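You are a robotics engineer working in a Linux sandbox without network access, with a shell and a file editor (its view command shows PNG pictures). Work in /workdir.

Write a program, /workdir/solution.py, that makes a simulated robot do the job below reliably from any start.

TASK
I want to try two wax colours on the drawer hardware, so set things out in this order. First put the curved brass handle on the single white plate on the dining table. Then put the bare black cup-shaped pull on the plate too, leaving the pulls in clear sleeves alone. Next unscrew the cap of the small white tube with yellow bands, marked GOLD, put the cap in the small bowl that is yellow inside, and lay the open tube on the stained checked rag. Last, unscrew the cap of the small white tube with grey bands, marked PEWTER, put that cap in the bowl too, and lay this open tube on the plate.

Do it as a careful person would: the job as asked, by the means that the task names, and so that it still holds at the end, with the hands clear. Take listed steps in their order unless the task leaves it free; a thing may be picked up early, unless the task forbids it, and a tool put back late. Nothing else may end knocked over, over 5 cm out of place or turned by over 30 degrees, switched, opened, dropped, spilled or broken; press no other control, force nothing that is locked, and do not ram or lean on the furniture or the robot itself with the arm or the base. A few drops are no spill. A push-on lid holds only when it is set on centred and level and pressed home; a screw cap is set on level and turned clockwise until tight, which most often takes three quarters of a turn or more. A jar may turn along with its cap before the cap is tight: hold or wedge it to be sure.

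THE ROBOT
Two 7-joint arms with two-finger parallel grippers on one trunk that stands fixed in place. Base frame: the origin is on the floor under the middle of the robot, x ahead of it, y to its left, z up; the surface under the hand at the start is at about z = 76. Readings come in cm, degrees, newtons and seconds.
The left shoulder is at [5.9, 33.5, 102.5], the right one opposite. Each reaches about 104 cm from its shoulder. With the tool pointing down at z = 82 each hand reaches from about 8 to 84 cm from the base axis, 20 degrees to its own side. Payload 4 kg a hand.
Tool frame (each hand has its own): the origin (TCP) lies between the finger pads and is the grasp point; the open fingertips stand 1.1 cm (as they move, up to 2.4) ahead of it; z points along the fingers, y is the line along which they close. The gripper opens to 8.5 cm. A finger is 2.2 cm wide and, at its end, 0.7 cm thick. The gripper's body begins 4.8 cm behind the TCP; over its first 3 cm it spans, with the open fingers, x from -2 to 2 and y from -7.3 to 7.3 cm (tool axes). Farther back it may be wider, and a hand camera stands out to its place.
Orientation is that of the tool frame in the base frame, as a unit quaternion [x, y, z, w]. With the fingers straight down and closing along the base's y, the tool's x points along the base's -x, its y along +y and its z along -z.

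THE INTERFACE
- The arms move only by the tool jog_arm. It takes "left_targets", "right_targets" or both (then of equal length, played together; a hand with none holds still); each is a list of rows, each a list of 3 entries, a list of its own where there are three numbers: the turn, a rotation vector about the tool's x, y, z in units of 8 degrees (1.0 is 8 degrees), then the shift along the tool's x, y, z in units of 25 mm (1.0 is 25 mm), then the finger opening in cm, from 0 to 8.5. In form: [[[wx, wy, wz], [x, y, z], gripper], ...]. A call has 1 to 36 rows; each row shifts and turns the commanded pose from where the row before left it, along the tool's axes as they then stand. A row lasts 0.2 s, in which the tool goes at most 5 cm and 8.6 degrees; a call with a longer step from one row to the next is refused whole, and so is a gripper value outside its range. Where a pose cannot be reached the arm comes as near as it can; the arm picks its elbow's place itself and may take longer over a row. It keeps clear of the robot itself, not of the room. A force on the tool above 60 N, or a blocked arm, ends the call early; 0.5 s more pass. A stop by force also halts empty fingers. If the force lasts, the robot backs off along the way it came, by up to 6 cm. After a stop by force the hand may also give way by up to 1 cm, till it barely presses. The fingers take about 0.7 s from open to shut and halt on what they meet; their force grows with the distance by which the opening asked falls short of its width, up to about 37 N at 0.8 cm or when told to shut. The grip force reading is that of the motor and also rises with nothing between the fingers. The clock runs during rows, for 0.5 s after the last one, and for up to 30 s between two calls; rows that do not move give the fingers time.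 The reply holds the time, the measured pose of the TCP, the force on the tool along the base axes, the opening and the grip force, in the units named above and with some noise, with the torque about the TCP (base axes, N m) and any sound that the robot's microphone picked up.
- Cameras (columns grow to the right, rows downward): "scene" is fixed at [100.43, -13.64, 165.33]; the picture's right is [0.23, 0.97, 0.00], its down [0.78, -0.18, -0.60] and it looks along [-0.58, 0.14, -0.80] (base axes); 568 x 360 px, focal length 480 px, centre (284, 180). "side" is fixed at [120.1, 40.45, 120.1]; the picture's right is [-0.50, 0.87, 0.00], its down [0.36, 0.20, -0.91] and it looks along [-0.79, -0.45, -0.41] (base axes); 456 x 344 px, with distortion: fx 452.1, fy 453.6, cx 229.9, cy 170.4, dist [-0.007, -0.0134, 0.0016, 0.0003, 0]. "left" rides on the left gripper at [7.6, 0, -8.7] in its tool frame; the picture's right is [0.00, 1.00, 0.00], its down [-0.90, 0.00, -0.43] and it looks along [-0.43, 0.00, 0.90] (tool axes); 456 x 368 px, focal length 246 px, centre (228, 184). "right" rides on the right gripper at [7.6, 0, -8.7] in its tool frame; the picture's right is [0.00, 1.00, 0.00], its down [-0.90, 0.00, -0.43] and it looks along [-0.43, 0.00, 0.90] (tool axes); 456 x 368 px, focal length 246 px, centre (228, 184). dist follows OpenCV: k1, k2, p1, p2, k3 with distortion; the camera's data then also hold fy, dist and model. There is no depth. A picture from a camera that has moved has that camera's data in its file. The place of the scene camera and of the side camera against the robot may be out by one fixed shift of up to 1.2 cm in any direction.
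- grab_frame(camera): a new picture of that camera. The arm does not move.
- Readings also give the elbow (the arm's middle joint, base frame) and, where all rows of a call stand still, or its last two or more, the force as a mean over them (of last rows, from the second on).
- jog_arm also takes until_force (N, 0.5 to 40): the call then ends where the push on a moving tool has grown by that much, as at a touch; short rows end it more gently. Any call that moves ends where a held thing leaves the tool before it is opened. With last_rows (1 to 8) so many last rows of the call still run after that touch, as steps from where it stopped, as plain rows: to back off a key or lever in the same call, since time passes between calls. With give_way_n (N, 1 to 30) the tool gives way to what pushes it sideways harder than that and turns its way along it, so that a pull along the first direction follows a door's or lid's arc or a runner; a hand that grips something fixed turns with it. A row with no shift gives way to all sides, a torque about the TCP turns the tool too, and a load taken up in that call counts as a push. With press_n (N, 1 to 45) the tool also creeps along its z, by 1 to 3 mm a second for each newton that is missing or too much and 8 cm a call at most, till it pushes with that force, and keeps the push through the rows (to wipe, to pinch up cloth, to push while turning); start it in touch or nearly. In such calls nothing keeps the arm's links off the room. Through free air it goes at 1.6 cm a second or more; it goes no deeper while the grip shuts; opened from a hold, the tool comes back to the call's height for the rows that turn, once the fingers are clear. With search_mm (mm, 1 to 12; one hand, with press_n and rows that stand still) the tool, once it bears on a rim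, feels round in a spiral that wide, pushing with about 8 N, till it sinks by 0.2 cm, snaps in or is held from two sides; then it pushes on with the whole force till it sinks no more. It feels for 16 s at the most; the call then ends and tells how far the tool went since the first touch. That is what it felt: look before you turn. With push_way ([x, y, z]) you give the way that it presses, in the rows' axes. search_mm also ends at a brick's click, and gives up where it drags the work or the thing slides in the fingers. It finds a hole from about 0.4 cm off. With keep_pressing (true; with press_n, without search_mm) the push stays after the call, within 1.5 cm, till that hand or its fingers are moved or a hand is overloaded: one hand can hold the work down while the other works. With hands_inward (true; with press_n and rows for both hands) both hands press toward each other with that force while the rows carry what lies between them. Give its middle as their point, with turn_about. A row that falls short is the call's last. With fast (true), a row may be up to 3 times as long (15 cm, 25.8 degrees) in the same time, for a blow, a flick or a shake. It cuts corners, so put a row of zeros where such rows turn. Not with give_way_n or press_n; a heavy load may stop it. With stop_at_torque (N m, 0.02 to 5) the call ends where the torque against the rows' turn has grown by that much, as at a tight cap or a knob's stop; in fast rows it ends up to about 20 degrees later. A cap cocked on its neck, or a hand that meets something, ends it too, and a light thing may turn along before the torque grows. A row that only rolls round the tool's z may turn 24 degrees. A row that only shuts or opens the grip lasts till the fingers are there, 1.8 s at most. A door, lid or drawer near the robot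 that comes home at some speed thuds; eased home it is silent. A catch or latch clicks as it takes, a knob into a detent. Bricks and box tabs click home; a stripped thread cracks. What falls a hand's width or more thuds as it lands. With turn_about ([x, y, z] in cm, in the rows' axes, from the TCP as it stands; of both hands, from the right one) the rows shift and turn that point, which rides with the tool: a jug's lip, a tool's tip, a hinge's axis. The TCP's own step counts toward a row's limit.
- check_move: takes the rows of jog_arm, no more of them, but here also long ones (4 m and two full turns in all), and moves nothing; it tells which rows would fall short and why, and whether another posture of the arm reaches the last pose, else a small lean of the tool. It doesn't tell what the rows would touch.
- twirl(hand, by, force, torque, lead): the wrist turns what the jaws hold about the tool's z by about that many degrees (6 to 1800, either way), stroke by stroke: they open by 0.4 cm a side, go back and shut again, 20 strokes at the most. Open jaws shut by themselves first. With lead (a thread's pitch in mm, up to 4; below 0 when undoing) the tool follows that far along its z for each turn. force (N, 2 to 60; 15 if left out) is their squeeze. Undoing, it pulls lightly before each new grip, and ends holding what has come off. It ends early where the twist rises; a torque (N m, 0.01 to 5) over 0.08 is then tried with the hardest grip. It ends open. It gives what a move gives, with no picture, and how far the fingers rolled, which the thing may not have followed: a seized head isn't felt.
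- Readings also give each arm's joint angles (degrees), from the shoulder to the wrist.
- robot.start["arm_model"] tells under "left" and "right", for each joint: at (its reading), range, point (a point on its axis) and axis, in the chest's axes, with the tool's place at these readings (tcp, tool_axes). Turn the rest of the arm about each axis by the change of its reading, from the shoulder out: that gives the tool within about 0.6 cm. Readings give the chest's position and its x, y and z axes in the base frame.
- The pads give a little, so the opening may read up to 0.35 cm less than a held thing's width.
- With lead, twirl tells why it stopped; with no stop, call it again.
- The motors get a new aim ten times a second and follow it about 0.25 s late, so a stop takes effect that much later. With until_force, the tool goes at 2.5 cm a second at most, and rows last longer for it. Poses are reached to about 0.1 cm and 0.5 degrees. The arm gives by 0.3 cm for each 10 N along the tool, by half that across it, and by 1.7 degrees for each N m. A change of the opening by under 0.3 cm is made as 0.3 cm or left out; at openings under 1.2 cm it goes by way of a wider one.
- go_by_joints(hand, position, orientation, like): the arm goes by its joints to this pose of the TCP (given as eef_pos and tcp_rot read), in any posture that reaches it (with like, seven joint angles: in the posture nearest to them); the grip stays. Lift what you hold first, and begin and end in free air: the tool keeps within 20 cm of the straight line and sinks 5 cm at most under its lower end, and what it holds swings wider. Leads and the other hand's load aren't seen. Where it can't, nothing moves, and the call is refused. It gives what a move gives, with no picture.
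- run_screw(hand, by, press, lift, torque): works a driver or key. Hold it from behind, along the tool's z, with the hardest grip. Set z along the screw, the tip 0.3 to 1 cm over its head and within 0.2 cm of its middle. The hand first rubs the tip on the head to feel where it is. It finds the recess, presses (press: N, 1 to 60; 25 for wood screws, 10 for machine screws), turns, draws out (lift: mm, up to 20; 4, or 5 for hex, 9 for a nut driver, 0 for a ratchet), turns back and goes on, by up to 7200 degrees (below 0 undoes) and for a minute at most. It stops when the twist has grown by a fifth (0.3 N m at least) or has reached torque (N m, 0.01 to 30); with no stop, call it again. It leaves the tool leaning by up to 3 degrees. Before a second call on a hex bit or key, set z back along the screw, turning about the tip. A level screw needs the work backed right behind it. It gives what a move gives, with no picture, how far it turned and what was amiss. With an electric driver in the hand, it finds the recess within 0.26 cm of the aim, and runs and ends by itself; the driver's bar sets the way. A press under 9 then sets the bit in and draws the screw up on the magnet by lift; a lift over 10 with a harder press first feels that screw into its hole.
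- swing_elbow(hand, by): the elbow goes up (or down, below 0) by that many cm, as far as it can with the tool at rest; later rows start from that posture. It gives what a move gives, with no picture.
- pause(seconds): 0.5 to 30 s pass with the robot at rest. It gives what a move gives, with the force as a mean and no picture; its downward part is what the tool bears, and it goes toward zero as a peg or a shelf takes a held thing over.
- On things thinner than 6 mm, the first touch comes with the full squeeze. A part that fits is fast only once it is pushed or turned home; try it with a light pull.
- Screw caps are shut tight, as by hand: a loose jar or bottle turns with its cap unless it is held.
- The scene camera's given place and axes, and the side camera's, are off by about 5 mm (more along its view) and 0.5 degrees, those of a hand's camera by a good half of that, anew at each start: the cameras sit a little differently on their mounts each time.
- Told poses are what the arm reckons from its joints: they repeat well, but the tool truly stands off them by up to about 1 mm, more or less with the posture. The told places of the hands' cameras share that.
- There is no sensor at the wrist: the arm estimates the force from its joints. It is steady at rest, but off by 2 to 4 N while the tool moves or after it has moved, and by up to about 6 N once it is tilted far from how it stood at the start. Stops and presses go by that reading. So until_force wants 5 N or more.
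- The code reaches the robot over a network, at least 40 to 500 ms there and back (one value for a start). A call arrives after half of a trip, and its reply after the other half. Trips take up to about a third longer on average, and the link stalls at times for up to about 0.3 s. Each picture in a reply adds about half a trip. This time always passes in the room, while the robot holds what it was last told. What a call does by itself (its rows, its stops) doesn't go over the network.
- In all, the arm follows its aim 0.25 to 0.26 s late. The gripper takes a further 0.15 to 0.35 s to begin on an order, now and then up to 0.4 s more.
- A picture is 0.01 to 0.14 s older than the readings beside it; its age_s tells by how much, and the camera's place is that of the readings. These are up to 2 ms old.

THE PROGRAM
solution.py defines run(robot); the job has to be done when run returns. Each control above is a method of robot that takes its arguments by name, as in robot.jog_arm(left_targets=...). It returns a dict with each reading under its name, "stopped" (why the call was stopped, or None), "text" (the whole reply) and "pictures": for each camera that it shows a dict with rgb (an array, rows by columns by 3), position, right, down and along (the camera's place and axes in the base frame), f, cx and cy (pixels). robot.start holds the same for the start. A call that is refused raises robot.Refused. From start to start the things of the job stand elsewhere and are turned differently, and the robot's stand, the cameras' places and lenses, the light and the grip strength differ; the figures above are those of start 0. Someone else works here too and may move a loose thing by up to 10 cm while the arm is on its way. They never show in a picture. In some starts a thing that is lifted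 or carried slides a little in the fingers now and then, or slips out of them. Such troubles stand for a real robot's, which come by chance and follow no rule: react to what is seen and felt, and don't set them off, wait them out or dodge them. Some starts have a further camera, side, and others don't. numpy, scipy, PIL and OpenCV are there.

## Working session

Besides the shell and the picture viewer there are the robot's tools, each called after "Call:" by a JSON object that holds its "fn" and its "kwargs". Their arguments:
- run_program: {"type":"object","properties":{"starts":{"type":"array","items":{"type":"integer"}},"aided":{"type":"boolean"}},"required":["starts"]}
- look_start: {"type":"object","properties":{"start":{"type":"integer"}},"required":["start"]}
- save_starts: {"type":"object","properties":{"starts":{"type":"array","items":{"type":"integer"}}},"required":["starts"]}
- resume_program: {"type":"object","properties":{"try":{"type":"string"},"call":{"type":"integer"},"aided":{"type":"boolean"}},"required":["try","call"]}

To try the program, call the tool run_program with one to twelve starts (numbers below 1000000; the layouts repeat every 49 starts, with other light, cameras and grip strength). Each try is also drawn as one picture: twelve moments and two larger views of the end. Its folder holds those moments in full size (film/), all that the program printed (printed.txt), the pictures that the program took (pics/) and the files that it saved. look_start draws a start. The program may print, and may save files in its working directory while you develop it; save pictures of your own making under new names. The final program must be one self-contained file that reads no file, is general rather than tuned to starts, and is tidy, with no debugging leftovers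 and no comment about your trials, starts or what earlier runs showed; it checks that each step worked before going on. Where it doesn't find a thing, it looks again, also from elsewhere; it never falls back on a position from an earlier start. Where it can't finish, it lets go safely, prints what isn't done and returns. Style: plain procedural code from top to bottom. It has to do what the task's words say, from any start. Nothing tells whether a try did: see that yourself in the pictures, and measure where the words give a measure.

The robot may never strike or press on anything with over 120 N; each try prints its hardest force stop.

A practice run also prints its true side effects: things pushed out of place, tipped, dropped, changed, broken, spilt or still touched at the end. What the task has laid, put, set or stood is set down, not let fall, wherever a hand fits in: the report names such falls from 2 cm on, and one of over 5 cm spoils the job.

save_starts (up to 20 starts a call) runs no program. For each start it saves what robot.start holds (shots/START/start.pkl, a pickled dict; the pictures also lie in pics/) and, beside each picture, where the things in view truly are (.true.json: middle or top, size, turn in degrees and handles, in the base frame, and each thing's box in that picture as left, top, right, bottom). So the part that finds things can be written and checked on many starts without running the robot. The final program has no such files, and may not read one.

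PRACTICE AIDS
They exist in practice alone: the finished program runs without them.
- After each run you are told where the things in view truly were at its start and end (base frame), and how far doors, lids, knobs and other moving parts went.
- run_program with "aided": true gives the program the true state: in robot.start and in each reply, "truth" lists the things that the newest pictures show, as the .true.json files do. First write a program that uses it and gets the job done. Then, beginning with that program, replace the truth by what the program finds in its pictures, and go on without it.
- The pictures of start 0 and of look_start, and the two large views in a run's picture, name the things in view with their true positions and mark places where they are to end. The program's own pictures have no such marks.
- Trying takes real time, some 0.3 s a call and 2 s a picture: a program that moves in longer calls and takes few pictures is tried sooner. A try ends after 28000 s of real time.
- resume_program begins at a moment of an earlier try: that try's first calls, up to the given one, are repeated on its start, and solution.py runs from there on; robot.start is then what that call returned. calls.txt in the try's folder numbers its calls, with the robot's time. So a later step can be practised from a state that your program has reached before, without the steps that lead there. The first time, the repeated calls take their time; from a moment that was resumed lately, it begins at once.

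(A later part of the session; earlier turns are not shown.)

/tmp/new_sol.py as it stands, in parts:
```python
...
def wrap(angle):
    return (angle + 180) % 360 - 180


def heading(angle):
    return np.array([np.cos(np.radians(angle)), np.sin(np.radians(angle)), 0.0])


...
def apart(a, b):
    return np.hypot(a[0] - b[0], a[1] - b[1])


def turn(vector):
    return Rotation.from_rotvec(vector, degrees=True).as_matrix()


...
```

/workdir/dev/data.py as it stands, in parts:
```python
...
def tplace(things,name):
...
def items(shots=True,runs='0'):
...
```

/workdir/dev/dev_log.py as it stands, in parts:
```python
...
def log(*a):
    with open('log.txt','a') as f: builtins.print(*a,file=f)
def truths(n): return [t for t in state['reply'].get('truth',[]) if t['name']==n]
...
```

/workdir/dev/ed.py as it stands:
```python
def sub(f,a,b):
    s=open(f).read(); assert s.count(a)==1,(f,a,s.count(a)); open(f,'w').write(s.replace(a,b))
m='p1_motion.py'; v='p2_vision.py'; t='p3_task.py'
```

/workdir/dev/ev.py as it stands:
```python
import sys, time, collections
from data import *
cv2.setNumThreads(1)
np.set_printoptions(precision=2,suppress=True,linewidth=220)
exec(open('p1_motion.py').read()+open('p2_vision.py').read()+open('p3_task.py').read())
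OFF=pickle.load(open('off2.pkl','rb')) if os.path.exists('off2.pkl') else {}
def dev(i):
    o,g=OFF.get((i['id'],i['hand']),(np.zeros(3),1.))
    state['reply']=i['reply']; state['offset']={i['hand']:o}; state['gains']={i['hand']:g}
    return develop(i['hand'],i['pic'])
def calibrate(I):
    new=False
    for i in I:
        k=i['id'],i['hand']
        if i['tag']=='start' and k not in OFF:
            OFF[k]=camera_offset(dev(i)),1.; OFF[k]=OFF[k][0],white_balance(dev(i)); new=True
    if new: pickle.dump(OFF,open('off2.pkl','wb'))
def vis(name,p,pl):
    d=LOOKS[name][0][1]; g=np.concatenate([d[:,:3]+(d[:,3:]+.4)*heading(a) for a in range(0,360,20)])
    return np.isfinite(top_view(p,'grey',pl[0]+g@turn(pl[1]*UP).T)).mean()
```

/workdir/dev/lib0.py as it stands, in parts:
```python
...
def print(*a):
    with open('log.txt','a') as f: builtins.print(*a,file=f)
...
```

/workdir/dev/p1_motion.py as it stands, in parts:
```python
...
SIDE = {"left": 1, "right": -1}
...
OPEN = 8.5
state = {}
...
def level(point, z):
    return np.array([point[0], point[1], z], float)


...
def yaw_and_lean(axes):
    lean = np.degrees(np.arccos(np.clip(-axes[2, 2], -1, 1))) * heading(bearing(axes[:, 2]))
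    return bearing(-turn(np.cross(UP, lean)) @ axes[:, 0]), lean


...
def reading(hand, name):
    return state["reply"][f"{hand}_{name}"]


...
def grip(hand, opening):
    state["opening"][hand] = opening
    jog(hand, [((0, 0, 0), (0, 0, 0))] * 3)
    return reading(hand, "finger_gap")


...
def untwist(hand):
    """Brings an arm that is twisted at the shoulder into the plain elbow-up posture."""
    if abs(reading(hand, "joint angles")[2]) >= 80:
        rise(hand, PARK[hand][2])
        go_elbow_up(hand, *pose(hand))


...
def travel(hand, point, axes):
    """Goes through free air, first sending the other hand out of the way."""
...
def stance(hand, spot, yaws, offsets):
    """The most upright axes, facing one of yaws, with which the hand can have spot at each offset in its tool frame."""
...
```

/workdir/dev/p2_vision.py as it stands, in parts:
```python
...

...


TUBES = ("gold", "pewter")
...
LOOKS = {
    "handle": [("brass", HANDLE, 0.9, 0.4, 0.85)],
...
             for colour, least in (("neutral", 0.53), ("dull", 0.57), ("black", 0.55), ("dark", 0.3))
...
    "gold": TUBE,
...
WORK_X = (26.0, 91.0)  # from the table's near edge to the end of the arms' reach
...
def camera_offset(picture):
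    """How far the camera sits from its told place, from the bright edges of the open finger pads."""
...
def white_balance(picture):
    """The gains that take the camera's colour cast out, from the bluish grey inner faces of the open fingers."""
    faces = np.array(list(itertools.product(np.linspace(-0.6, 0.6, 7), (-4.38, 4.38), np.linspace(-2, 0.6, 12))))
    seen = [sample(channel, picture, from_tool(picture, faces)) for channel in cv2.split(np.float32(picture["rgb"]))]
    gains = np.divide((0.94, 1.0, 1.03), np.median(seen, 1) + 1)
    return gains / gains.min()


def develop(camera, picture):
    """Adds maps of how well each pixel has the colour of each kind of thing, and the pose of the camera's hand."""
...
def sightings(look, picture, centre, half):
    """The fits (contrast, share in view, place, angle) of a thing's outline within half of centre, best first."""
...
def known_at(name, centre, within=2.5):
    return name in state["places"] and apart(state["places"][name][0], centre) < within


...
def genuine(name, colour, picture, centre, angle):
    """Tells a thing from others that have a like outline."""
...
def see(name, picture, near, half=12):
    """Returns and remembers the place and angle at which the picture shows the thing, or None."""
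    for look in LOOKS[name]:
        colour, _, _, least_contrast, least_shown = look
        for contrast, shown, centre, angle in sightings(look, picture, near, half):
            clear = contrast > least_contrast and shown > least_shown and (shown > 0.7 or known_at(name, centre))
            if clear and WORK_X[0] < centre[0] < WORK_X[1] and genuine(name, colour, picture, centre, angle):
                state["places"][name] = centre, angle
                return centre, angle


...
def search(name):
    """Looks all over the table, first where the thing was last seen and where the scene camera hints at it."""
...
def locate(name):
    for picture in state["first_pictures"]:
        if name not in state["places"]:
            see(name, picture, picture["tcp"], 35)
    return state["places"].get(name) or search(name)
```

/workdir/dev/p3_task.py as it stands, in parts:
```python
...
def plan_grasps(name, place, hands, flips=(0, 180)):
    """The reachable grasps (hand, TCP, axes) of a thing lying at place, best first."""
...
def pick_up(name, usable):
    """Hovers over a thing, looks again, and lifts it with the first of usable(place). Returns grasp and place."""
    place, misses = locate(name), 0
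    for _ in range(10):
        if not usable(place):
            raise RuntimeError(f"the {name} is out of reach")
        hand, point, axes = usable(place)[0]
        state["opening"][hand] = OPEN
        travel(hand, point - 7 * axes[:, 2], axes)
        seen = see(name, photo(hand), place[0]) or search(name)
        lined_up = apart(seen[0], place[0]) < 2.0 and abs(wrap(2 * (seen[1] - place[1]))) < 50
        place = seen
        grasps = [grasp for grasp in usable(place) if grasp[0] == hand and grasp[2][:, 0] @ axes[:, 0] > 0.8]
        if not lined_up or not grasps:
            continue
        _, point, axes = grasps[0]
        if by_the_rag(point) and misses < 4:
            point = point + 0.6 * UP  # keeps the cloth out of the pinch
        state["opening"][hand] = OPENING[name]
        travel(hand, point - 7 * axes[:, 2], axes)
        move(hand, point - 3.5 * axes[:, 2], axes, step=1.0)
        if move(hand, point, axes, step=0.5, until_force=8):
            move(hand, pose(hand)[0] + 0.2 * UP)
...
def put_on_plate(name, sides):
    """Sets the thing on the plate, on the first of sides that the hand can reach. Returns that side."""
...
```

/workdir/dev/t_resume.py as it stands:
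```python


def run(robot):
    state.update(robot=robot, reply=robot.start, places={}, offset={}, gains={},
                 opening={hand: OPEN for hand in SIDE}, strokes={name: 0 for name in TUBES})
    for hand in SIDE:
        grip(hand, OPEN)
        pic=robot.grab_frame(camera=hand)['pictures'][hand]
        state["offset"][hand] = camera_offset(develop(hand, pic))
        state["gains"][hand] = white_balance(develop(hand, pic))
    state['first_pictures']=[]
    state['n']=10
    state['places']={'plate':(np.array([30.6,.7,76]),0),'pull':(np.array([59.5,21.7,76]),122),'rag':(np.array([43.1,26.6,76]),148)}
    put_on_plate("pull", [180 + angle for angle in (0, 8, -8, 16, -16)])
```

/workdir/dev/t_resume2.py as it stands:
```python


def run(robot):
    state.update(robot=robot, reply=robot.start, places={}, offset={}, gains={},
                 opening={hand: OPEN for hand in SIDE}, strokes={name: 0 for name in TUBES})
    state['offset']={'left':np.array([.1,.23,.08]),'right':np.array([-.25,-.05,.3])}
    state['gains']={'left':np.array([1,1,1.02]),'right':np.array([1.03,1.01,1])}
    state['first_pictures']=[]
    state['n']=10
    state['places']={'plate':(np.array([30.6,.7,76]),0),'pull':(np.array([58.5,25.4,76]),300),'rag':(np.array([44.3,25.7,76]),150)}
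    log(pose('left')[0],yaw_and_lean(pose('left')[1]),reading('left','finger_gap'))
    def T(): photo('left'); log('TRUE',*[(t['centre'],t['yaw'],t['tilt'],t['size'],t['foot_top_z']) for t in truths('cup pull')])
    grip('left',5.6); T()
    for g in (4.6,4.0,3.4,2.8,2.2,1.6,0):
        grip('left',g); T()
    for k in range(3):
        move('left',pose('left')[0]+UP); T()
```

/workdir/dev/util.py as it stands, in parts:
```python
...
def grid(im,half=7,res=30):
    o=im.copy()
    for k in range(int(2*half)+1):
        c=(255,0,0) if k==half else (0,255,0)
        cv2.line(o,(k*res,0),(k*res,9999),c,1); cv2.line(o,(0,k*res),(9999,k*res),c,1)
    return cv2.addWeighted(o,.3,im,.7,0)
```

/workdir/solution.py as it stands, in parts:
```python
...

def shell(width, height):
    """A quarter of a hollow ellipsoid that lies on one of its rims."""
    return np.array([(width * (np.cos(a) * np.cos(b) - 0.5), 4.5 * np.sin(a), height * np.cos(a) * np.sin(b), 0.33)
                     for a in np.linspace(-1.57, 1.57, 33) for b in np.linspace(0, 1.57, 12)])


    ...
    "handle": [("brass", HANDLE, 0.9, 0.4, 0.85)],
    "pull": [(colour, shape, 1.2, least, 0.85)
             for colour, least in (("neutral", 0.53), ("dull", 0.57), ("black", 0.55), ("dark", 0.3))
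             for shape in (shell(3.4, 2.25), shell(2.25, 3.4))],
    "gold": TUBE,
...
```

```bash
cd /workdir/dev; export OMP_NUM_THREADS=1 OPENBLAS_NUM_THREADS=1; python - <<'EOF'
from ed import *
sub(v,'''def shell(width, height):
    """A quarter of a hollow ellipsoid that lies on one of its rims."""
    return np.array([(width * (np.cos(a) * np.cos(b) - 0.5), 4.5 * np.sin(a), height * np.cos(a) * np.sin(b), 0.33)
                     for a in np.linspace(-1.57, 1.57, 33) for b in np.linspace(0, 1.57, 12)])
''','''def shell(roll):
    """A quarter of a hollow ellipsoid, rolled about its length by this angle, with its bulge toward x."""
    a, b = (grid.ravel() for grid in np.meshgrid(np.linspace(-1.57, 1.57, 33), np.linspace(0, 1.57, 12)))
    x, y, z = turn([0, roll, 0]) @ [3.4 * np.cos(a) * np.cos(b), 4.5 * np.sin(a), 2.25 * np.cos(a) * np.sin(b)]
    return np.stack([np.sign(x.mean()) * (x - (x.min() + x.max()) / 2), y, z - z.min(), np.full_like(x, 0.33)], 1)
''')
sub(v,'''    "pull": [(colour, shape, 1.2, least, 0.85)
''','''    "pull": [(colour, shell(roll), 1.2, least, 0.85)
''')
sub(v,'for shape in (shell(3.4, 2.25), shell(2.25, 3.4))],','for roll in (0, -90, 159)],')
EOF
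cat > ev19.py <<'EOF'
from ev import *
from multiprocessing import Pool
I=items(shots=False); calibrate(I)
def tilt(i):
    t=[t for t in i['things'] if t['name']=='cup pull']; return t[0]['tilt'] if t and t[0]['centre'][2]<77.2 else 0
I=[i for i in I if i['tag'] in('pickup-pull','search-pull') and tilt(i)>140]
seen=set(); J=[]
for i in I:
    k=i['id'],i['tag']
    if k not in seen: seen.add(k); J.append(i)
def one(k):
    i=J[k]; p=dev(i); pl=tplace(i['things'],'pull'); out=[]
    for n,look in enumerate(LOOKS['pull'][:6]):
        S=[s for s in sightings(look,p,pl[0],4) if apart(s[2],pl[0])<2.5][:1]
        out.append('%.2f/%+.1f/%+4d'%(S[0][0],(S[0][2]-pl[0])@heading(pl[1]+180),wrap(S[0][3]-pl[1]-180)) if S else '-'*14)
    return i['id'][:3]+i['id'][9:],i['tag'][:4],*out
for r in Pool(2).map(one,range(len(J))): print(*r)
EOF
python ev19.py
```

```text
02431 pick 0.58/+0.4/  -3 0.34/-0.9/+177 0.94/-0.0/  -1 0.57/+0.4/  -5 0.31/-1.0/-179 0.86/-0.0/  -1
026129 pick 0.85/+0.1/  +7 0.70/+0.3/ +15 0.90/-0.1/  +3 0.80/+0.1/  +7 0.67/+0.4/ +13 0.81/-0.1/  +1
026209 pick 0.79/+0.2/  -5 0.63/+0.4/ -15 0.87/-0.1/  -3 0.73/+0.2/  -7 0.54/+0.5/ -13 0.81/-0.0/  -1
02636 pick 0.66/+0.3/  +6 0.51/+0.2/ +10 0.74/-0.0/  +0 0.62/+0.4/  +8 0.42/+0.6/ +18 0.71/+0.1/  +0
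02636 sear 0.67/-0.6/+173 0.54/-0.6/+163 0.90/-0.1/  -1 0.58/-0.5/+169 0.50/-0.6/+163 0.86/-0.1/  -1
028116 pick 0.69/-0.4/+171 0.64/-0.6/+167 0.91/+0.1/  -1 0.63/-0.4/+173 0.54/-0.6/+167 0.85/+0.1/  -1
029168 pick 0.60/+0.2/  -4 0.47/-0.3/-158 0.89/-0.0/  +0 0.69/-0.1/  -2 0.55/-0.8/-168 0.59/-0.3/  +0
035181 sear 0.44/-0.7/+171 0.43/-0.6/+163 0.50/-0.2/  -3 0.59/-0.8/+171 0.45/-0.7/+165 0.71/-0.2/  -1
035181 pick 0.47/+0.2/  -7 0.37/+0.5/ -15 0.55/-0.2/  -1 0.59/+0.2/  -1 0.40/+0.5/ -17 0.79/-0.2/  -1
036116 pick 0.68/+0.5/  +5 0.47/-0.1/+157 0.91/+0.2/  -1 0.58/+0.6/  +7 0.28/-0.1/  +5 0.85/+0.3/  -1
038159 pick 0.61/-0.1/  +5 0.53/+0.1/ +13 0.65/-0.4/  -1 0.65/+0.0/  +1 0.50/+0.3/ +13 0.76/-0.3/  -1
038159 sear 0.65/-0.1/  +1 0.52/+0.1/ +13 0.60/-0.3/  +1 0.74/-0.1/  +1 0.50/+0.1/ +13 0.74/-0.3/  -1
```

```bash
cd /workdir/runs; cat > ../dev/pullstat.py <<'EOF'
import glob,re,sys
R=[]
for f in sorted(glob.glob('/workdir/runs/0*/log.txt')):
    n=f.split('/')[-2]
    if int(n[:3])<int(sys.argv[1]) or int(n[:3]) in(32,33,38,39): continue
    L=open(f).read().split('\n')
    k=[i for i,l in enumerate(L) if 'pickup-pull' in l]
    if not k: continue
    g=[];z0=None
    for l in L[k[0]:]:
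        m=re.search(r'\[ *[-\d.]+ +[-\d.]+ +([\d.]+) *\] -?\d+ \[(.*?)\] g ([\d.]+) ([\d.]+) ([\d.]+)',l)
        if m and m.group(3)=='5.6': z0=float(m.group(1)); lean=max(abs(float(x)) for x in m.group(2).split())
        if m and m.group(3)=='0.0': g.append((float(m.group(1)),float(m.group(4))))
        if g and l.startswith('PIC'): break
    low=[x for x in g if x[0]<81]
    if low and lean<2: R.append((low[-1][0],z0,len(low),low[-1][1],'SLIP' if g[-1][1]<.95 else ''))
print(' | '.join('%.2f(%.2f)%s%s'%(r[0],r[1],'j'*(r[2]-1),r[4]) for r in sorted(R)))
EOF
python ../dev/pullstat.py 26
```

```text
78.42(78.46) | 78.42(78.48)j | 78.43(78.36) | 78.45(78.40) | 78.46(78.41) | 78.46(78.49)SLIP | 78.46(78.51)j | 78.47(78.41) | 78.47(78.42) | 78.48(78.47) | 78.48(78.47) | 78.49(78.41) | 78.49(78.46)j | 78.49(78.49) | 78.49(78.49)j | 78.50(78.46) | 78.50(78.47) | 78.50(78.53) | 78.51(78.42) | 78.52(78.42) | 78.52(78.43) | 78.52(78.53) | 78.53(78.50) | 78.53(78.51) | 78.53(78.53) | 78.54(78.59) | 78.55(78.43) | 78.55(78.48) | 78.56(78.46) | 78.56(78.48) | 78.56(78.49)SLIP | 78.56(78.51) | 78.57(78.45) | 78.57(78.52)SLIP | 78.58(78.50)SLIP | 78.59(78.42) | 78.62(78.50) | 78.62(78.57) | 78.63(78.57) | 78.65(78.48) | 78.66(78.49)j | 78.67(78.50) | 78.68(78.51)j | 78.73(78.43)j | 78.83(78.54) | 78.98(78.49) | 79.08(78.48) | 79.08(78.53) | 79.14(78.44) | 79.17(78.45) | 79.17(78.47) | 79.18(78.46) | 79.20(78.47) | 79.21(78.45) | 79.21(78.53) | 79.22(78.54)jSLIP | 79.28(78.46)jSLIP | 79.29(78.41)
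```

```bash
cd /workdir/runs; for d in 036_start116 028_start116 034_start222 029_start168 030_start172; do echo $d; awk '/pickup-pull/{c=1} c' $d/log.txt | grep -v -E "SIGHT|PIC" | head -9 | grep -E "SEE| 7[89]\.[0-9]* *\]|g 0.0" | head -6 | sed -E 's/ q \[.*\] e [0-9]+//' | cut -c1-130; done
```

```text
036_start116
SEE pull (array([73.9,  3.6]), 172) true ([73.6, 3.4, 77.1], 83.0, 0)
   65.0 l 8 [73.86  3.74 78.7 ] -98 [ 3. -4.] g 5.6 5.6 0.1 F [1.0, 0.8, 0.4] 
   66.8 l 3 [73.94  3.59 80.17] -98 [ 3. -5.] g 0.0 2.48 29.9 F [-4.2, 0.9, 15.6] 
   70.3 l 7 [73.84  3.73 79.46] -98 [ 3. -5.] g 3.08 3.12 0.4 F [-1.0, -0.6, 1.7] STOP stopped in row 2 (left hand): the force on 
   72.1 l 3 [73.88  3.69 79.41] -98 [ 3. -5.] g 0.0 0.0 22.2 F [0.2, -0.1, -0.7] 
   73.5 l 4 [73.41  4.3  85.13] -98 [ 3. -4.] g 0.0 0.0 22.6 F [-0.5, 0.6, -0.6] 
028_start116
SEE pull (array([73.9,  3.6]), 172) true ([73.6, 3.4, 77.1], 83.0, 0)
   61.0 l 7 [73.81  3.73 78.67] -98 [ 3. -5.] g 5.6 5.6 0.0 F [0.4, 1.2, -0.7] 
   63.0 l 3 [73.82  3.57 80.14] -98 [ 3. -5.] g 0.0 2.53 29.6 F [-3.9, 1.4, 15.9] 
   66.5 l 6 [73.88  3.74 79.41] -98 [ 3. -5.] g 3.13 3.12 0.2 F [-0.2, -0.7, 0.1] STOP stopped in row 2 (left hand): the force on 
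   68.5 l 3 [73.78  3.74 79.45] -98 [ 3. -4.] g 0.0 0.0 23.8 F [-0.5, -0.4, -0.6] 
   69.9 l 4 [73.38  4.27 85.02] -98 [ 3. -4.] g 0.0 0.0 24.2 F [0.4, -0.6, -0.2] 
034_start222
SEE pull (array([56.87, 18.94]), 196) true ([56.8, 18.9, 77.1], 107.0, 0)
   63.9 l 7 [56.91 18.98 78.54] 106 [ 0. -0.] g 5.6 5.64 0.0 F [0.2, 0.8, 1.2] 
   66.0 l 3 [56.97 18.89 79.23] 106 [-0. -0.] g 0.0 3.09 21.5 F [-2.7, 0.4, 10.6] 
   68.5 l 3 [57.01 18.93 79.23] 106 [-0. -0.] g 3.69 3.67 0.1 F [0.6, 1.7, 0.5] 
   70.1 l 3 [56.87 18.88 78.52] 106 [0. 0.] g 3.69 3.81 2.4 F [-0.8, 0.6, 3.2] STOP stopped in row 3 (left hand): the force on the
   72.0 l 3 [56.95 18.89 79.22] 106 [ 0. -0.] g 0.0 3.13 21.3 F [-1.9, -0.4, 11.2] 
029_start168
SEE pull (array([63.53, 18.13]), 292) true ([63.3, 17.8, 77.1], -158.0, 0)
   47.5 l 8 [63.57 18.09 78.49] -158 [0. 0.] g 5.6 5.61 0.0 F [-0.8, 0.7, 1.0] 
   49.3 l 3 [63.6  18.02 78.56] -158 [ 0. -0.] g 0.0 1.08 31.9 F [-0.3, -0.2, 1.2] STOP stopped in row 1 (left hand): the held thi
   51.1 l 5 [63.51 18.14 84.91] -158 [-0. -0.] g 0.0 0.0 24.5 F [-0.4, 0.5, -0.8] STOP stopped in row 5 (left hand): the held thin
   52.2 l 1 [63.5  18.13 84.93] -158 [-0. -0.] g 0.0 0.0 24.7 F [-0.1, 0.5, -0.8] 
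SEE pull (array([62.13, 16.33]), 126) true ([62.8, 16.6, 76.8], -140.0, 159)
030_start172awk: fatal: cannot open file `030_start172/log.txt' for reading: No such file or directory
```

```bash
cd /workdir/dev; export OMP_NUM_THREADS=1 OPENBLAS_NUM_THREADS=1; cat > ev20.py <<'EOF'
from ev import *
from multiprocessing import Pool
I=items(shots=False); calibrate(I)
def tilt(i):
    t=[t for t in i['things'] if t['name']=='cup pull']; return t[0]['tilt'] if t and t[0]['centre'][2]<77.2 else 99
I=[i for i in I if i['tag'] in('pickup-pull',) and tilt(i)<5 and (i['id'],i['hand']) in OFF]
seen=set(); J=[]
for i in I:
    k=i['id'][4:]
    if k not in seen: seen.add(k); J.append(i)
def one(k):
    i=J[k]; p=dev(i); pl=tplace(i['things'],'pull'); out=[]
    for n,look in enumerate(LOOKS['pull'][:3]):
        S=[s for s in sightings(look,p,pl[0],4) if apart(s[2],pl[0])<2.5][:1]
        out+=[S[0][0],(S[0][2]-pl[0])@heading(pl[1]),abs(wrap(S[0][3]-pl[1]))] if S else [0,0,0]
    return out
R=np.array(Pool(2).map(one,range(len(J)))); print(len(R))
print(np.percentile(R,[0,10,50,90,100],axis=0)); print(np.percentile(R[:,0]-R[:,6],[0,10,50,90,100])); print(R[R[:,6]>R[:,0]][:12])
EOF
python ev20.py
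```

```text
57
[[ 0.62 -0.34  0.    0.34 -0.68  0.    0.53 -0.63  0.  ]
 [ 0.76 -0.24  0.    0.53 -0.45  2.    0.6  -0.54  0.  ]
 [ 0.87 -0.06  1.    0.61 -0.23  5.    0.71 -0.3   1.  ]
 [ 0.92  0.11  2.    0.66  0.05  9.    0.76 -0.12  3.  ]
 [ 0.93  0.22  4.    0.68  0.33 15.    0.79 -0.02  3.  ]]
[-0.01  0.09  0.16  0.23  0.34]
[[ 0.62 -0.16  2.    0.34  0.09 12.    0.63 -0.63  2.  ]]
```

```bash
cd /workdir/dev; python - <<'EOF'
from ed import *
sub(v,'''    for look in LOOKS[name]:
        colour, _, _, least_contrast, least_shown = look
        for contrast, shown, centre, angle in sightings(look, picture, near, half):
            clear = contrast > least_contrast and shown > least_shown and (shown > 0.7 or known_at(name, centre))
            if clear and WORK_X[0] < centre[0] < WORK_X[1] and genuine(name, colour, picture, centre, angle):
                state["places"][name] = centre, angle
                return centre, angle
''','''    for colour, looks in itertools.groupby(LOOKS[name], key=lambda look: look[0]):
        fits = []
        for look in looks:
            least_contrast, least_shown = look[3:]
            for contrast, shown, centre, angle in sightings(look, picture, near, half):
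                clear = contrast > least_contrast and shown > least_shown and (shown > 0.7 or known_at(name, centre))
                if clear and WORK_X[0] < centre[0] < WORK_X[1] and genuine(name, colour, picture, centre, angle):
                    fits.append((contrast * shown, centre, angle))
        if fits:
            state["places"][name] = max(fits, key=lambda fit: fit[0])[1:]
            return state["places"][name]
''')
sub(t,'''    for _ in range(10):
        if not usable''','''    for _ in range(14):
        if not usable''')
sub(t,'''        place = seen
        grasps''','''        place = seen
        if name == "pull" and misses % 2:  # if it lies hollow side up, one finger has to go into the hollow
            place = place[0] + 1.3 * heading(place[1]), place[1]
        grasps''')
s=open('t_resume2.py').read()
s=s[:s.index("    log(pose")]+'''    put_on_plate("pull", [180 + angle for angle in (0, 8, -8, 16, -16)])
'''
open('t_resume.py','w').write(s)
EOF
cat p1_motion.py p2_vision.py p3_task.py dev_log.py t_resume.py > ../solution.py
```

```text
(no output)
```

Call:
{"fn": "resume_program", "kwargs": {"try": "037_start159", "call": 39, "aided": true}}

```text
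start 159: the program ran to its end; ended at 120 s after 32 calls; force stops 0; side effects: none; picture: runs/040_start159/film.png
truly, at the start (base frame, cm): curved brass handle middle [50.2, 10.6, 76.5], turned 3.0 degrees; tea plate middle [30.6, 0.7, 77.0], turned -175.0 degrees; cup pull middle [59.5, 21.7, 77.1], turned 32.0 degrees; gold wax tube middle [46.6, -8.6, 76.7], turned 110.0 degrees; small bowl middle [34.9, -44.2, 78.3], turned -88.0 degrees; checked rag middle [42.9, 28.0, 76.3], its own corners [[37.8, 36.7, 76.8], [35.5, 26.0, 76.3], [52.8, 20.3, 76.1], [53.7, 24.9, 76.6]], 100% lying open; pewter wax tube middle [45.3, -19.0, 76.7], turned 120.0 degrees; tube cap middle [48.5, -17.1, 77.2], turned 120.0 degrees; tube cap middle [50.1, -7.3, 77.2], turned 110.0 degrees; pull sleeve middle [61.9, -19.3, 77.0], its own corners [[65.4, -11.6, 76.8], [56.2, -12.8, 76.4], [59.2, -27.1, 77.0], [67.3, -25.7, 77.0]], 92% lying open; wrapped cup pull middle [62.2, -20.4, 77.2], turned 100.0 degrees; pull sleeve middle [62.7, -1.8, 77.0], its own corners [[55.8, -6.7, 76.9], [64.4, -10.3, 76.4], [69.0, 3.6, 77.0], [61.2, 6.4, 77.0]], 93% lying open; wrapped cup pull middle [63.0, -0.7, 77.2], turned -110.0 degrees; empty sleeve middle [56.0, -37.8, 76.1], its own corners [[52.7, -46.2, 76.2], [61.9, -44.5, 76.3], [59.2, -29.8, 76.1], [50.2, -31.4, 76.3]], 100% lying open; pull sleeve middle [73.2, -35.0, 77.0], its own corners [[65.3, -32.2, 76.8], [67.3, -41.4, 76.4], [81.3, -37.1, 77.0], [79.2, -29.2, 77.1]], 92% lying open; wrapped cup pull middle [74.3, -34.7, 77.2], turned -165.0 degrees
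truly, at the end (base frame, cm): curved brass handle middle [35.5, 1.0, 78.1], turned -90.0 degrees; tea plate middle [30.6, 0.7, 77.0], turned -175.0 degrees; cup pull middle [28.0, 0.8, 78.5], turned -90.0 degrees; gold wax tube middle [46.6, -8.6, 76.7], turned 110.0 degrees; small bowl middle [34.9, -44.2, 78.3], turned -88.0 degrees; checked rag middle [42.9, 28.0, 76.3], its own corners [[37.8, 36.7, 76.8], [35.5, 26.0, 76.3], [52.8, 20.3, 76.1], [53.7, 24.9, 76.6]], 100% lying open; pewter wax tube middle [45.3, -19.0, 76.7], turned 120.0 degrees; tube cap middle [50.1, -7.3, 77.2], turned 110.0 degrees; empty sleeve middle [56.0, -37.8, 76.1], its own corners [[52.7, -46.2, 76.2], [61.9, -44.5, 76.3], [59.2, -29.8, 76.1], [50.2, -31.4, 76.3]], 100% lying open; tube cap middle [48.5, -17.1, 77.2], turned 120.0 degrees; wrapped cup pull middle [62.2, -20.4, 77.2], turned 100.0 degrees; pull sleeve middle [61.9, -19.3, 77.0], its own corners [[65.4, -11.6, 76.8], [56.2, -12.8, 76.4], [59.2, -27.1, 77.0], [67.3, -25.7, 77.0]], 92% lying open; wrapped cup pull middle [63.0, -0.7, 77.2], turned -110.0 degrees; pull sleeve middle [62.7, -1.8, 77.0], its own corners [[55.8, -6.7, 76.9], [64.4, -10.3, 76.4], [69.0, 3.6, 77.0], [61.2, 6.4, 77.0]], 93% lying open; pull sleeve middle [73.2, -35.0, 77.0], its own corners [[65.3, -32.2, 76.8], [67.3, -41.4, 76.4], [81.3, -37.1, 77.0], [79.2, -29.2, 77.1]], 92% lying open; wrapped cup pull middle [74.3, -34.7, 77.2], turned -165.0 degrees
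```

```bash
cd /workdir/runs; grep -v -E "SIGHT|PIC" 040_start159/log.txt | grep -E "SEE|AREA| (7[89]|80)\.[0-9]* *\]|g 0.0" | sed -E 's/ q \[.*\] e [0-9]+//' | cut -c1-110
```

```text
SEE pull (array([58.8, 25.8]), 298) true ([58.5, 25.4, 76.8], 29.0, 159)
   78.1 l 7 [58.91 25.8  78.57] -152 [-0.  0.] g 5.6 5.63 0.1 F [0.8, 0.7, 0.9] 
   80.0 l 3 [58.9  25.81 78.71] -152 [-0.  0.] g 0.0 4.39 22.3 F [0.7, 1.0, 3.1] 
   80.9 l 5 [58.88 25.83 80.87] -152 [ 0. -0.] g 0.0 3.31 0.1 F [1.7, 1.2, 0.1] STOP stopped in row 2 (left ha
   82.2 l 3 [58.8  25.84 84.99] -152 [-0.  0.] g 0.0 0.0 17.9 F [1.3, -1.9, -0.3] 
SEE pull (array([57.5, 26.9]), 260) true ([57.3, 26.6, 76.8], -10.0, 159)
SEE pull (array([57.47, 26.72]), 260) true ([57.3, 26.6, 76.8], -10.0, 159)
   92.9 l 8 [57.16 25.49 78.45] 170 [0. 0.] g 5.6 5.63 0.1 F [-0.1, -0.5, 2.7] 
   95.6 l 3 [57.36 25.4  79.11] 170 [0. 1.] g 0.0 1.57 22.3 F [-2.2, 1.0, 11.1] 
   98.3 l 3 [57.5  25.44 79.49] 170 [1. 1.] g 2.17 2.16 0.0 F [-0.5, 1.1, -0.1] 
   99.5 l 4 [57.24 25.52 78.72] 170 [0. 0.] g 2.17 2.16 0.2 F [1.3, 1.0, 3.3] STOP stopped in row 3 (left hand
  101.2 l 3 [57.41 25.5  79.38] 170 [1. 1.] g 0.0 1.15 22.6 F [0.8, 0.9, 11.1] 
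  102.7 l 4 [57.13 25.47 84.27] 170 [-0. -0.] g 0.0 0.85 22.2 F [-0.4, 0.4, 0.3] 
  105.6 l 11 [29.01  4.22 89.1 ] 115 [-0. -0.] g 0.0 0.85 22.9 F [-0.3, -0.1, -0.8] 
SEE plate (array([30.6,  0.9]), 0) true ([30.6, 0.7, 77.0], -175.0, 0)
  108.1 l 7 [27.52  0.68 84.51] 90 [-31.   0.] g 0.0 0.85 22.3 F [0.2, -0.5, -1.9] 
  109.8 l 5 [27.56  0.77 82.24] 90 [-31.  -0.] g 0.0 0.85 22.9 F [-0.6, -1.6, 1.4] 
  111.0 l 10 [27.56  0.78 82.09] 90 [-31.  -0.] g 0.0 0.85 22.8 F [-0.1, -0.5, 1.4] STOP stopped in row 3 (lef
  112.2 l 10 [27.57  0.78 82.09] 90 [-31.  -0.] g 0.0 0.85 22.6 F [0.1, -0.6, 2.2] STOP stopped in row 2 (left
  113.0 l 1 [27.5   0.79 82.2 ] 90 [-31.  -0.] g 0.0 0.85 22.8 F [-0.3, -1.1, 1.8] 
SEE plate (array([30.7,  0.8]), 0) true ([30.6, 0.7, 77.0], -175.0, 0)
AREA dark 15.8
```

```bash
cd /workdir/dev; cat > t_redrop.py <<'EOF'


def run(robot):
    state.update(robot=robot, reply=robot.start, places={}, offset={}, gains={},
                 opening={hand: OPEN for hand in SIDE}, strokes={name: 0 for name in TUBES})
    for hand in SIDE:
        state["offset"][hand] = camera_offset(develop(hand, robot.start["pictures"][hand]))
        state["gains"][hand] = white_balance(develop(hand, robot.start["pictures"][hand]))
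    state["first_pictures"] = [develop(hand, robot.start["pictures"][hand]) for hand in SIDE]
    for hand in SIDE: untwist(hand)
    locate("plate"); locate("rag")
    home=locate('pull')[0].copy()
    global pinch
    _p=pinch; out=[]
    def pinch(hand,o):
        t=truths('cup pull'); _p(hand,o); out.append('%s:%.1f'%(t[0]['tilt'] if t else '?',reading(hand,'finger_gap')))
    try:
        for k in range(8):
            (hand,point,axes),place=pick_up('pull',lambda place: plan_grasps('pull',place,['left'])[:40])
            out.append('OK%.1f |'%reading(hand,'finger_gap'))
            travel(hand,level(home,85),stance(hand,home,[yaw_and_lean(axes)[0],60],[(0,0,9)]))
            grip(hand,5)
    except RuntimeError as e: out.append(str(e))
    print(*out)
EOF
cat p1_motion.py p2_vision.py p3_task.py dev_log.py t_redrop.py > ../solution.py
```

```text
(no output)
```

Call:
{"fn": "run_program", "kwargs": {"starts": [159,206,196], "aided": true}}

```text
start 159: the program ran to its end; ended at 262 s after 163 calls; force stops 0; side effects: cup pull was let fall 4 cm into its place; picture: runs/041_start159/film.png
truly, at the start (base frame, cm): curved brass handle middle [50.2, 10.6, 76.5], turned 3.0 degrees; tea plate middle [30.6, 0.7, 77.0], turned -175.0 degrees; cup pull middle [59.5, 21.7, 77.1], turned 32.0 degrees; gold wax tube middle [46.6, -8.6, 76.7], turned 110.0 degrees; small bowl middle [34.9, -44.2, 78.3], turned -88.0 degrees; checked rag middle [42.9, 28.0, 76.3], its own corners [[37.8, 36.7, 76.8], [35.5, 26.0, 76.3], [52.8, 20.3, 76.1], [53.7, 24.9, 76.6]], 100% lying open; pewter wax tube middle [45.3, -19.0, 76.7], turned 120.0 degrees; tube cap middle [48.5, -17.1, 77.2], turned 120.0 degrees; tube cap middle [50.1, -7.3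, 77.2], turned 110.0 degrees; pull sleeve middle [61.9, -19.3, 77.0], its own corners [[65.4, -11.6, 76.8], [56.2, -12.8, 76.4], [59.2, -27.1, 77.0], [67.3, -25.7, 77.0]], 92% lying open; wrapped cup pull middle [62.2, -20.4, 77.2], turned 100.0 degrees; pull sleeve middle [62.7, -1.8, 77.0], its own corners [[55.8, -6.7, 76.9], [64.4, -10.3, 76.4], [69.0, 3.6, 77.0], [61.2, 6.4, 77.0]], 93% lying open; wrapped cup pull middle [63.0, -0.7, 77.2], turned -110.0 degrees; empty sleeve middle [56.0, -37.8, 76.1], its own corners [[52.7, -46.2, 76.2], [61.9, -44.5, 76.3], [59.2, -29.8, 76.1], [50.2, -31.4, 76.3]], 100% lying open; pull sleeve middle [73.2, -35.0, 77.0], its own corners [[65.3, -32.2, 76.8], [67.3, -41.4, 76.4], [81.3, -37.1, 77.0], [79.2, -29.2, 77.1]], 92% lying open; wrapped cup pull middle [74.3, -34.7, 77.2], turned -165.0 degrees
truly, at the end (base frame, cm): curved brass handle middle [50.2, 10.6, 76.5], turned 3.0 degrees; tea plate middle [30.6, 0.7, 77.0], turned -175.0 degrees; cup pull middle [52.9, 21.8, 77.2], turned -102.0 degrees; gold wax tube middle [46.6, -8.6, 76.7], turned 110.0 degrees; small bowl middle [34.9, -44.2, 78.3], turned -88.0 degrees; checked rag middle [42.4, 28.3, 76.3], its own corners [[36.6, 36.6, 76.7], [35.0, 25.9, 76.3], [52.6, 21.3, 76.1], [53.1, 26.1, 76.0]], 100% lying open; pewter wax tube middle [45.3, -19.0, 76.7], turned 120.0 degrees; machine screw middle [75.2, 14.5, 76.4], turned 37.0 degrees; machine screw middle [75.8, 14.2, 76.4], turned -142.0 degrees; screw bag middle [75.8, 14.1, 76.4], its own corners [[79.0, 13.6, 76.2], [77.1, 17.1, 76.2], [72.8, 14.5, 76.5], [74.4, 11.4, 76.5]], 98% lying open; wrapped cup pull middle [63.0, -0.7, 77.2], turned -110.0 degrees; pull sleeve middle [62.7, -1.8,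 77.0], its own corners [[55.8, -6.7, 76.9], [64.4, -10.3, 76.4], [69.0, 3.6, 77.0], [61.2, 6.4, 77.0]], 93% lying open; empty sleeve middle [56.0, -37.8, 76.1], its own corners [[52.7, -46.2, 76.2], [61.9, -44.5, 76.3], [59.2, -29.8, 76.1], [50.2, -31.4, 76.3]], 100% lying open; tube cap middle [50.1, -7.3, 77.2], turned 110.0 degrees; tube cap middle [48.5, -17.1, 77.2], turned 120.0 degrees; torn blister card middle [90.1, 9.0, 77.5], turned 155.0 degrees
0:1.0 OK1.0 | 159:4.4 170:1.1 OK0.8 | 159:4.4 171:1.2 OK0.8 | 159:4.5 166:1.2 OK0.8 | 159:4.4 169:1.1 OK0.8 | 90:1.1 OK1.1 | 159:4.4 169:1.1 OK0.7 | 159:4.4 168:1.1 OK0.8 |

start 206: the program ran to its end; ended at 240 s after 144 calls; force stops 0; side effects: cup pull was let fall 4 cm into its place; picture: runs/041_start206/film.png
truly, at the start (base frame, cm): curved brass handle middle [63.5, 31.7, 76.5], turned 31.0 degrees; tea plate middle [43.3, 8.5, 77.0], turned -84.0 degrees; cup pull middle [72.3, 21.1, 77.1], turned -171.0 degrees; gold wax tube middle [46.6, -8.6, 76.7], turned 110.0 degrees; small bowl middle [30.3, -20.4, 78.3], turned 22.0 degrees; checked rag middle [42.9, 28.0, 76.3], its own corners [[37.8, 36.7, 76.8], [35.5, 26.0, 76.3], [52.8, 20.3, 76.1], [53.7, 24.9, 76.6]], 100% lying open; pewter wax tube middle [45.3, -19.0, 76.7], turned 120.0 degrees; tube cap middle [50.1, -7.3, 77.2], turned 110.0 degrees; tube cap middle [48.5, -17.1, 77.2], turned 120.0 degrees; pull sleeve middle [61.9, -19.3, 77.0], its own corners [[65.4, -11.6, 76.8], [56.2, -12.8, 76.4], [59.2, -27.1, 77.0], [67.3, -25.7, 77.0]], 92% lying open; pull sleeve middle [62.7, -1.8, 77.0], its own corners [[55.8, -6.7, 76.9], [64.4, -10.3, 76.4], [69.0, 3.6, 77.0], [61.2, 6.4, 77.0]], 93% lying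 open; wrapped cup pull middle [62.2, -20.4, 77.2], turned 100.0 degrees; wrapped cup pull middle [63.0, -0.7, 77.2], turned -110.0 degrees; empty sleeve middle [56.0, -37.8, 76.1], its own corners [[52.7, -46.2, 76.2], [61.9, -44.5, 76.3], [59.2, -29.8, 76.1], [50.2, -31.4, 76.3]], 100% lying open; pull sleeve middle [73.2, -35.0, 77.0], its own corners [[65.3, -32.2, 76.8], [67.3, -41.4, 76.4], [81.3, -37.1, 77.0], [79.2, -29.2, 77.1]], 92% lying open; wrapped cup pull middle [74.3, -34.7, 77.2], turned -165.0 degrees
truly, at the end (base frame, cm): curved brass handle middle [63.5, 31.7, 76.5], turned 31.0 degrees; tea plate middle [43.3, 8.5, 77.0], turned -84.0 degrees; cup pull middle [71.2, 24.7, 76.8], turned -175.0 degrees; gold wax tube middle [46.6, -8.6, 76.7], turned 110.0 degrees; small bowl middle [30.3, -20.4, 78.3], turned 22.0 degrees; checked rag middle [42.9, 28.0, 76.3], its own corners [[37.8, 36.7, 76.8], [35.5, 26.0, 76.3], [52.8, 20.3, 76.1], [53.7, 24.9, 76.6]], 100% lying open; pewter wax tube middle [45.3, -19.0, 76.7], turned 120.0 degrees; machine screw middle [75.2, 14.4, 76.4], turned 33.0 degrees; machine screw middle [75.8, 14.2, 76.4], turned -146.0 degrees; screw bag middle [75.9, 14.0, 76.3], its own corners [[79.0, 13.3, 76.2], [77.4, 16.9, 76.2], [72.8, 14.6, 76.4], [74.4, 11.3, 76.4]], 100% lying open; torn blister card middle [90.1, 9.0, 77.5], turned 155.0 degrees; tube cap middle [92.6, 28.6, 77.2], turned -60.0 degrees; wrapped cup pull middle [63.0, -0.7, 77.2], turned -110.0 degrees; pull sleeve middle [62.7, -1.8, 77.0], its own corners [[55.8, -6.7, 76.9], [64.4, -10.3, 76.4], [69.0, 3.6, 77.0], [61.2, 6.4, 77.0]], 93% lying open; copper wax tube middle [95.9, 30.5, 76.7], turned -60.0 degrees; empty sleeve middle [56.0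, -37.8, 76.1], its own corners [[52.7, -46.2, 76.2], [61.9, -44.5, 76.3], [59.2, -29.8, 76.1], [50.2, -31.4, 76.3]], 100% lying open
0:1.1 OK1.1 | 0:1.2 OK0.4 | 159:4.4 172:0.9 OK0.9 | 159:1.1 OK0.9 | 159:4.4 170:1.1 OK0.9 | 0:1.0 OK1.0 | 159:4.4 171:1.1 OK0.9 | 159:4.4 169:1.1 OK0.9 |

start 196: the program ran to its end; ended at 148 s after 97 calls; force stops 0; side effects: pull was dropped, not set down; cup pull was let fall 7 cm into its place; picture: runs/041_start196/film.png
truly, at the start (base frame, cm): curved brass handle middle [64.0, 10.8, 76.5], turned -166.0 degrees; tea plate middle [43.5, 8.6, 77.0], turned 6.0 degrees; cup pull middle [66.3, 30.0, 77.1], turned 103.0 degrees; gold wax tube middle [46.6, -8.6, 76.7], turned 110.0 degrees; small bowl middle [40.1, -39.2, 78.3], turned -133.0 degrees; checked rag middle [42.9, 28.0, 76.3], its own corners [[37.8, 36.7, 76.8], [35.5, 26.0, 76.3], [52.8, 20.3, 76.1], [53.7, 24.9, 76.6]], 100% lying open; pewter wax tube middle [45.3, -19.0, 76.7], turned 120.0 degrees; tube cap middle [50.1, -7.3, 77.2], turned 110.0 degrees; tube cap middle [48.5, -17.1, 77.2], turned 120.0 degrees; pull sleeve middle [61.9, -19.3, 77.0], its own corners [[65.4, -11.6, 76.8], [56.2, -12.8, 76.4], [59.2, -27.1, 77.0], [67.3, -25.7, 77.0]], 92% lying open; wrapped cup pull middle [62.2, -20.4, 77.2], turned 100.0 degrees; pull sleeve middle [62.7, -1.8, 77.0], its own corners [[55.8, -6.7, 76.9], [64.4, -10.3, 76.4], [69.0, 3.6, 77.0], [61.2, 6.4, 77.0]], 93% lying open; wrapped cup pull middle [63.0, -0.7, 77.2], turned -110.0 degrees; empty sleeve middle [56.0, -37.8, 76.1], its own corners [[52.7, -46.2, 76.2], [61.9, -44.5, 76.3], [59.2, -29.8, 76.1], [50.2, -31.4, 76.3]], 100% lying open; pull sleeve middle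 [73.2, -35.0, 77.0], its own corners [[65.3, -32.2, 76.8], [67.3, -41.4, 76.4], [81.3, -37.1, 77.0], [79.2, -29.2, 77.1]], 92% lying open; wrapped cup pull middle [74.3, -34.7, 77.2], turned -165.0 degrees
truly, at the end (base frame, cm): curved brass handle middle [64.0, 10.8, 76.5], turned -166.0 degrees; tea plate middle [43.5, 8.6, 77.0], turned 6.0 degrees; cup pull middle [52.4, 30.5, 77.1], turned 77.0 degrees; gold wax tube middle [46.6, -8.6, 76.7], turned 110.0 degrees; small bowl middle [40.1, -39.2, 78.3], turned -133.0 degrees; checked rag middle [42.9, 28.0, 76.3], its own corners [[37.8, 36.7, 76.8], [35.5, 26.0, 76.3], [52.8, 20.3, 76.1], [53.7, 24.9, 76.6]], 100% lying open; pewter wax tube middle [45.3, -19.0, 76.7], turned 120.0 degrees; machine screw middle [75.2, 14.5, 76.4], turned 37.0 degrees; screw bag middle [75.8, 14.1, 76.4], its own corners [[79.0, 13.6, 76.2], [77.1, 17.1, 76.2], [72.8, 14.5, 76.5], [74.4, 11.4, 76.5]], 98% lying open; tube cap middle [50.1, -7.3, 77.2], turned 110.0 degrees; tube cap middle [48.5, -17.1, 77.2], turned 120.0 degrees; pull sleeve middle [61.9, -19.3, 77.0], its own corners [[65.4, -11.6, 76.8], [56.2, -12.8, 76.4], [59.2, -27.1, 77.0], [67.3, -25.7, 77.0]], 92% lying open; wrapped cup pull middle [62.2, -20.4, 77.2], turned 100.0 degrees; pull sleeve middle [62.7, -1.8, 77.0], its own corners [[55.8, -6.7, 76.9], [64.4, -10.3, 76.4], [69.0, 3.6, 77.0], [61.2, 6.4, 77.0]], 93% lying open; wrapped cup pull middle [63.0, -0.7, 77.2], turned -110.0 degrees; tube cap middle [92.6, 28.6, 77.2], turned -60.0 degrees
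0:1.1 OK1.1 | 0:1.1 OK1.1 | 159:1.2 OK0.8 | 159:1.1 OK1.1 | 159:1.0 OK0.8 | 159:4.3 173:1.1 OK0.8 | 159:1.2 OK0.8 | 0:1.1 OK1.1 |
```

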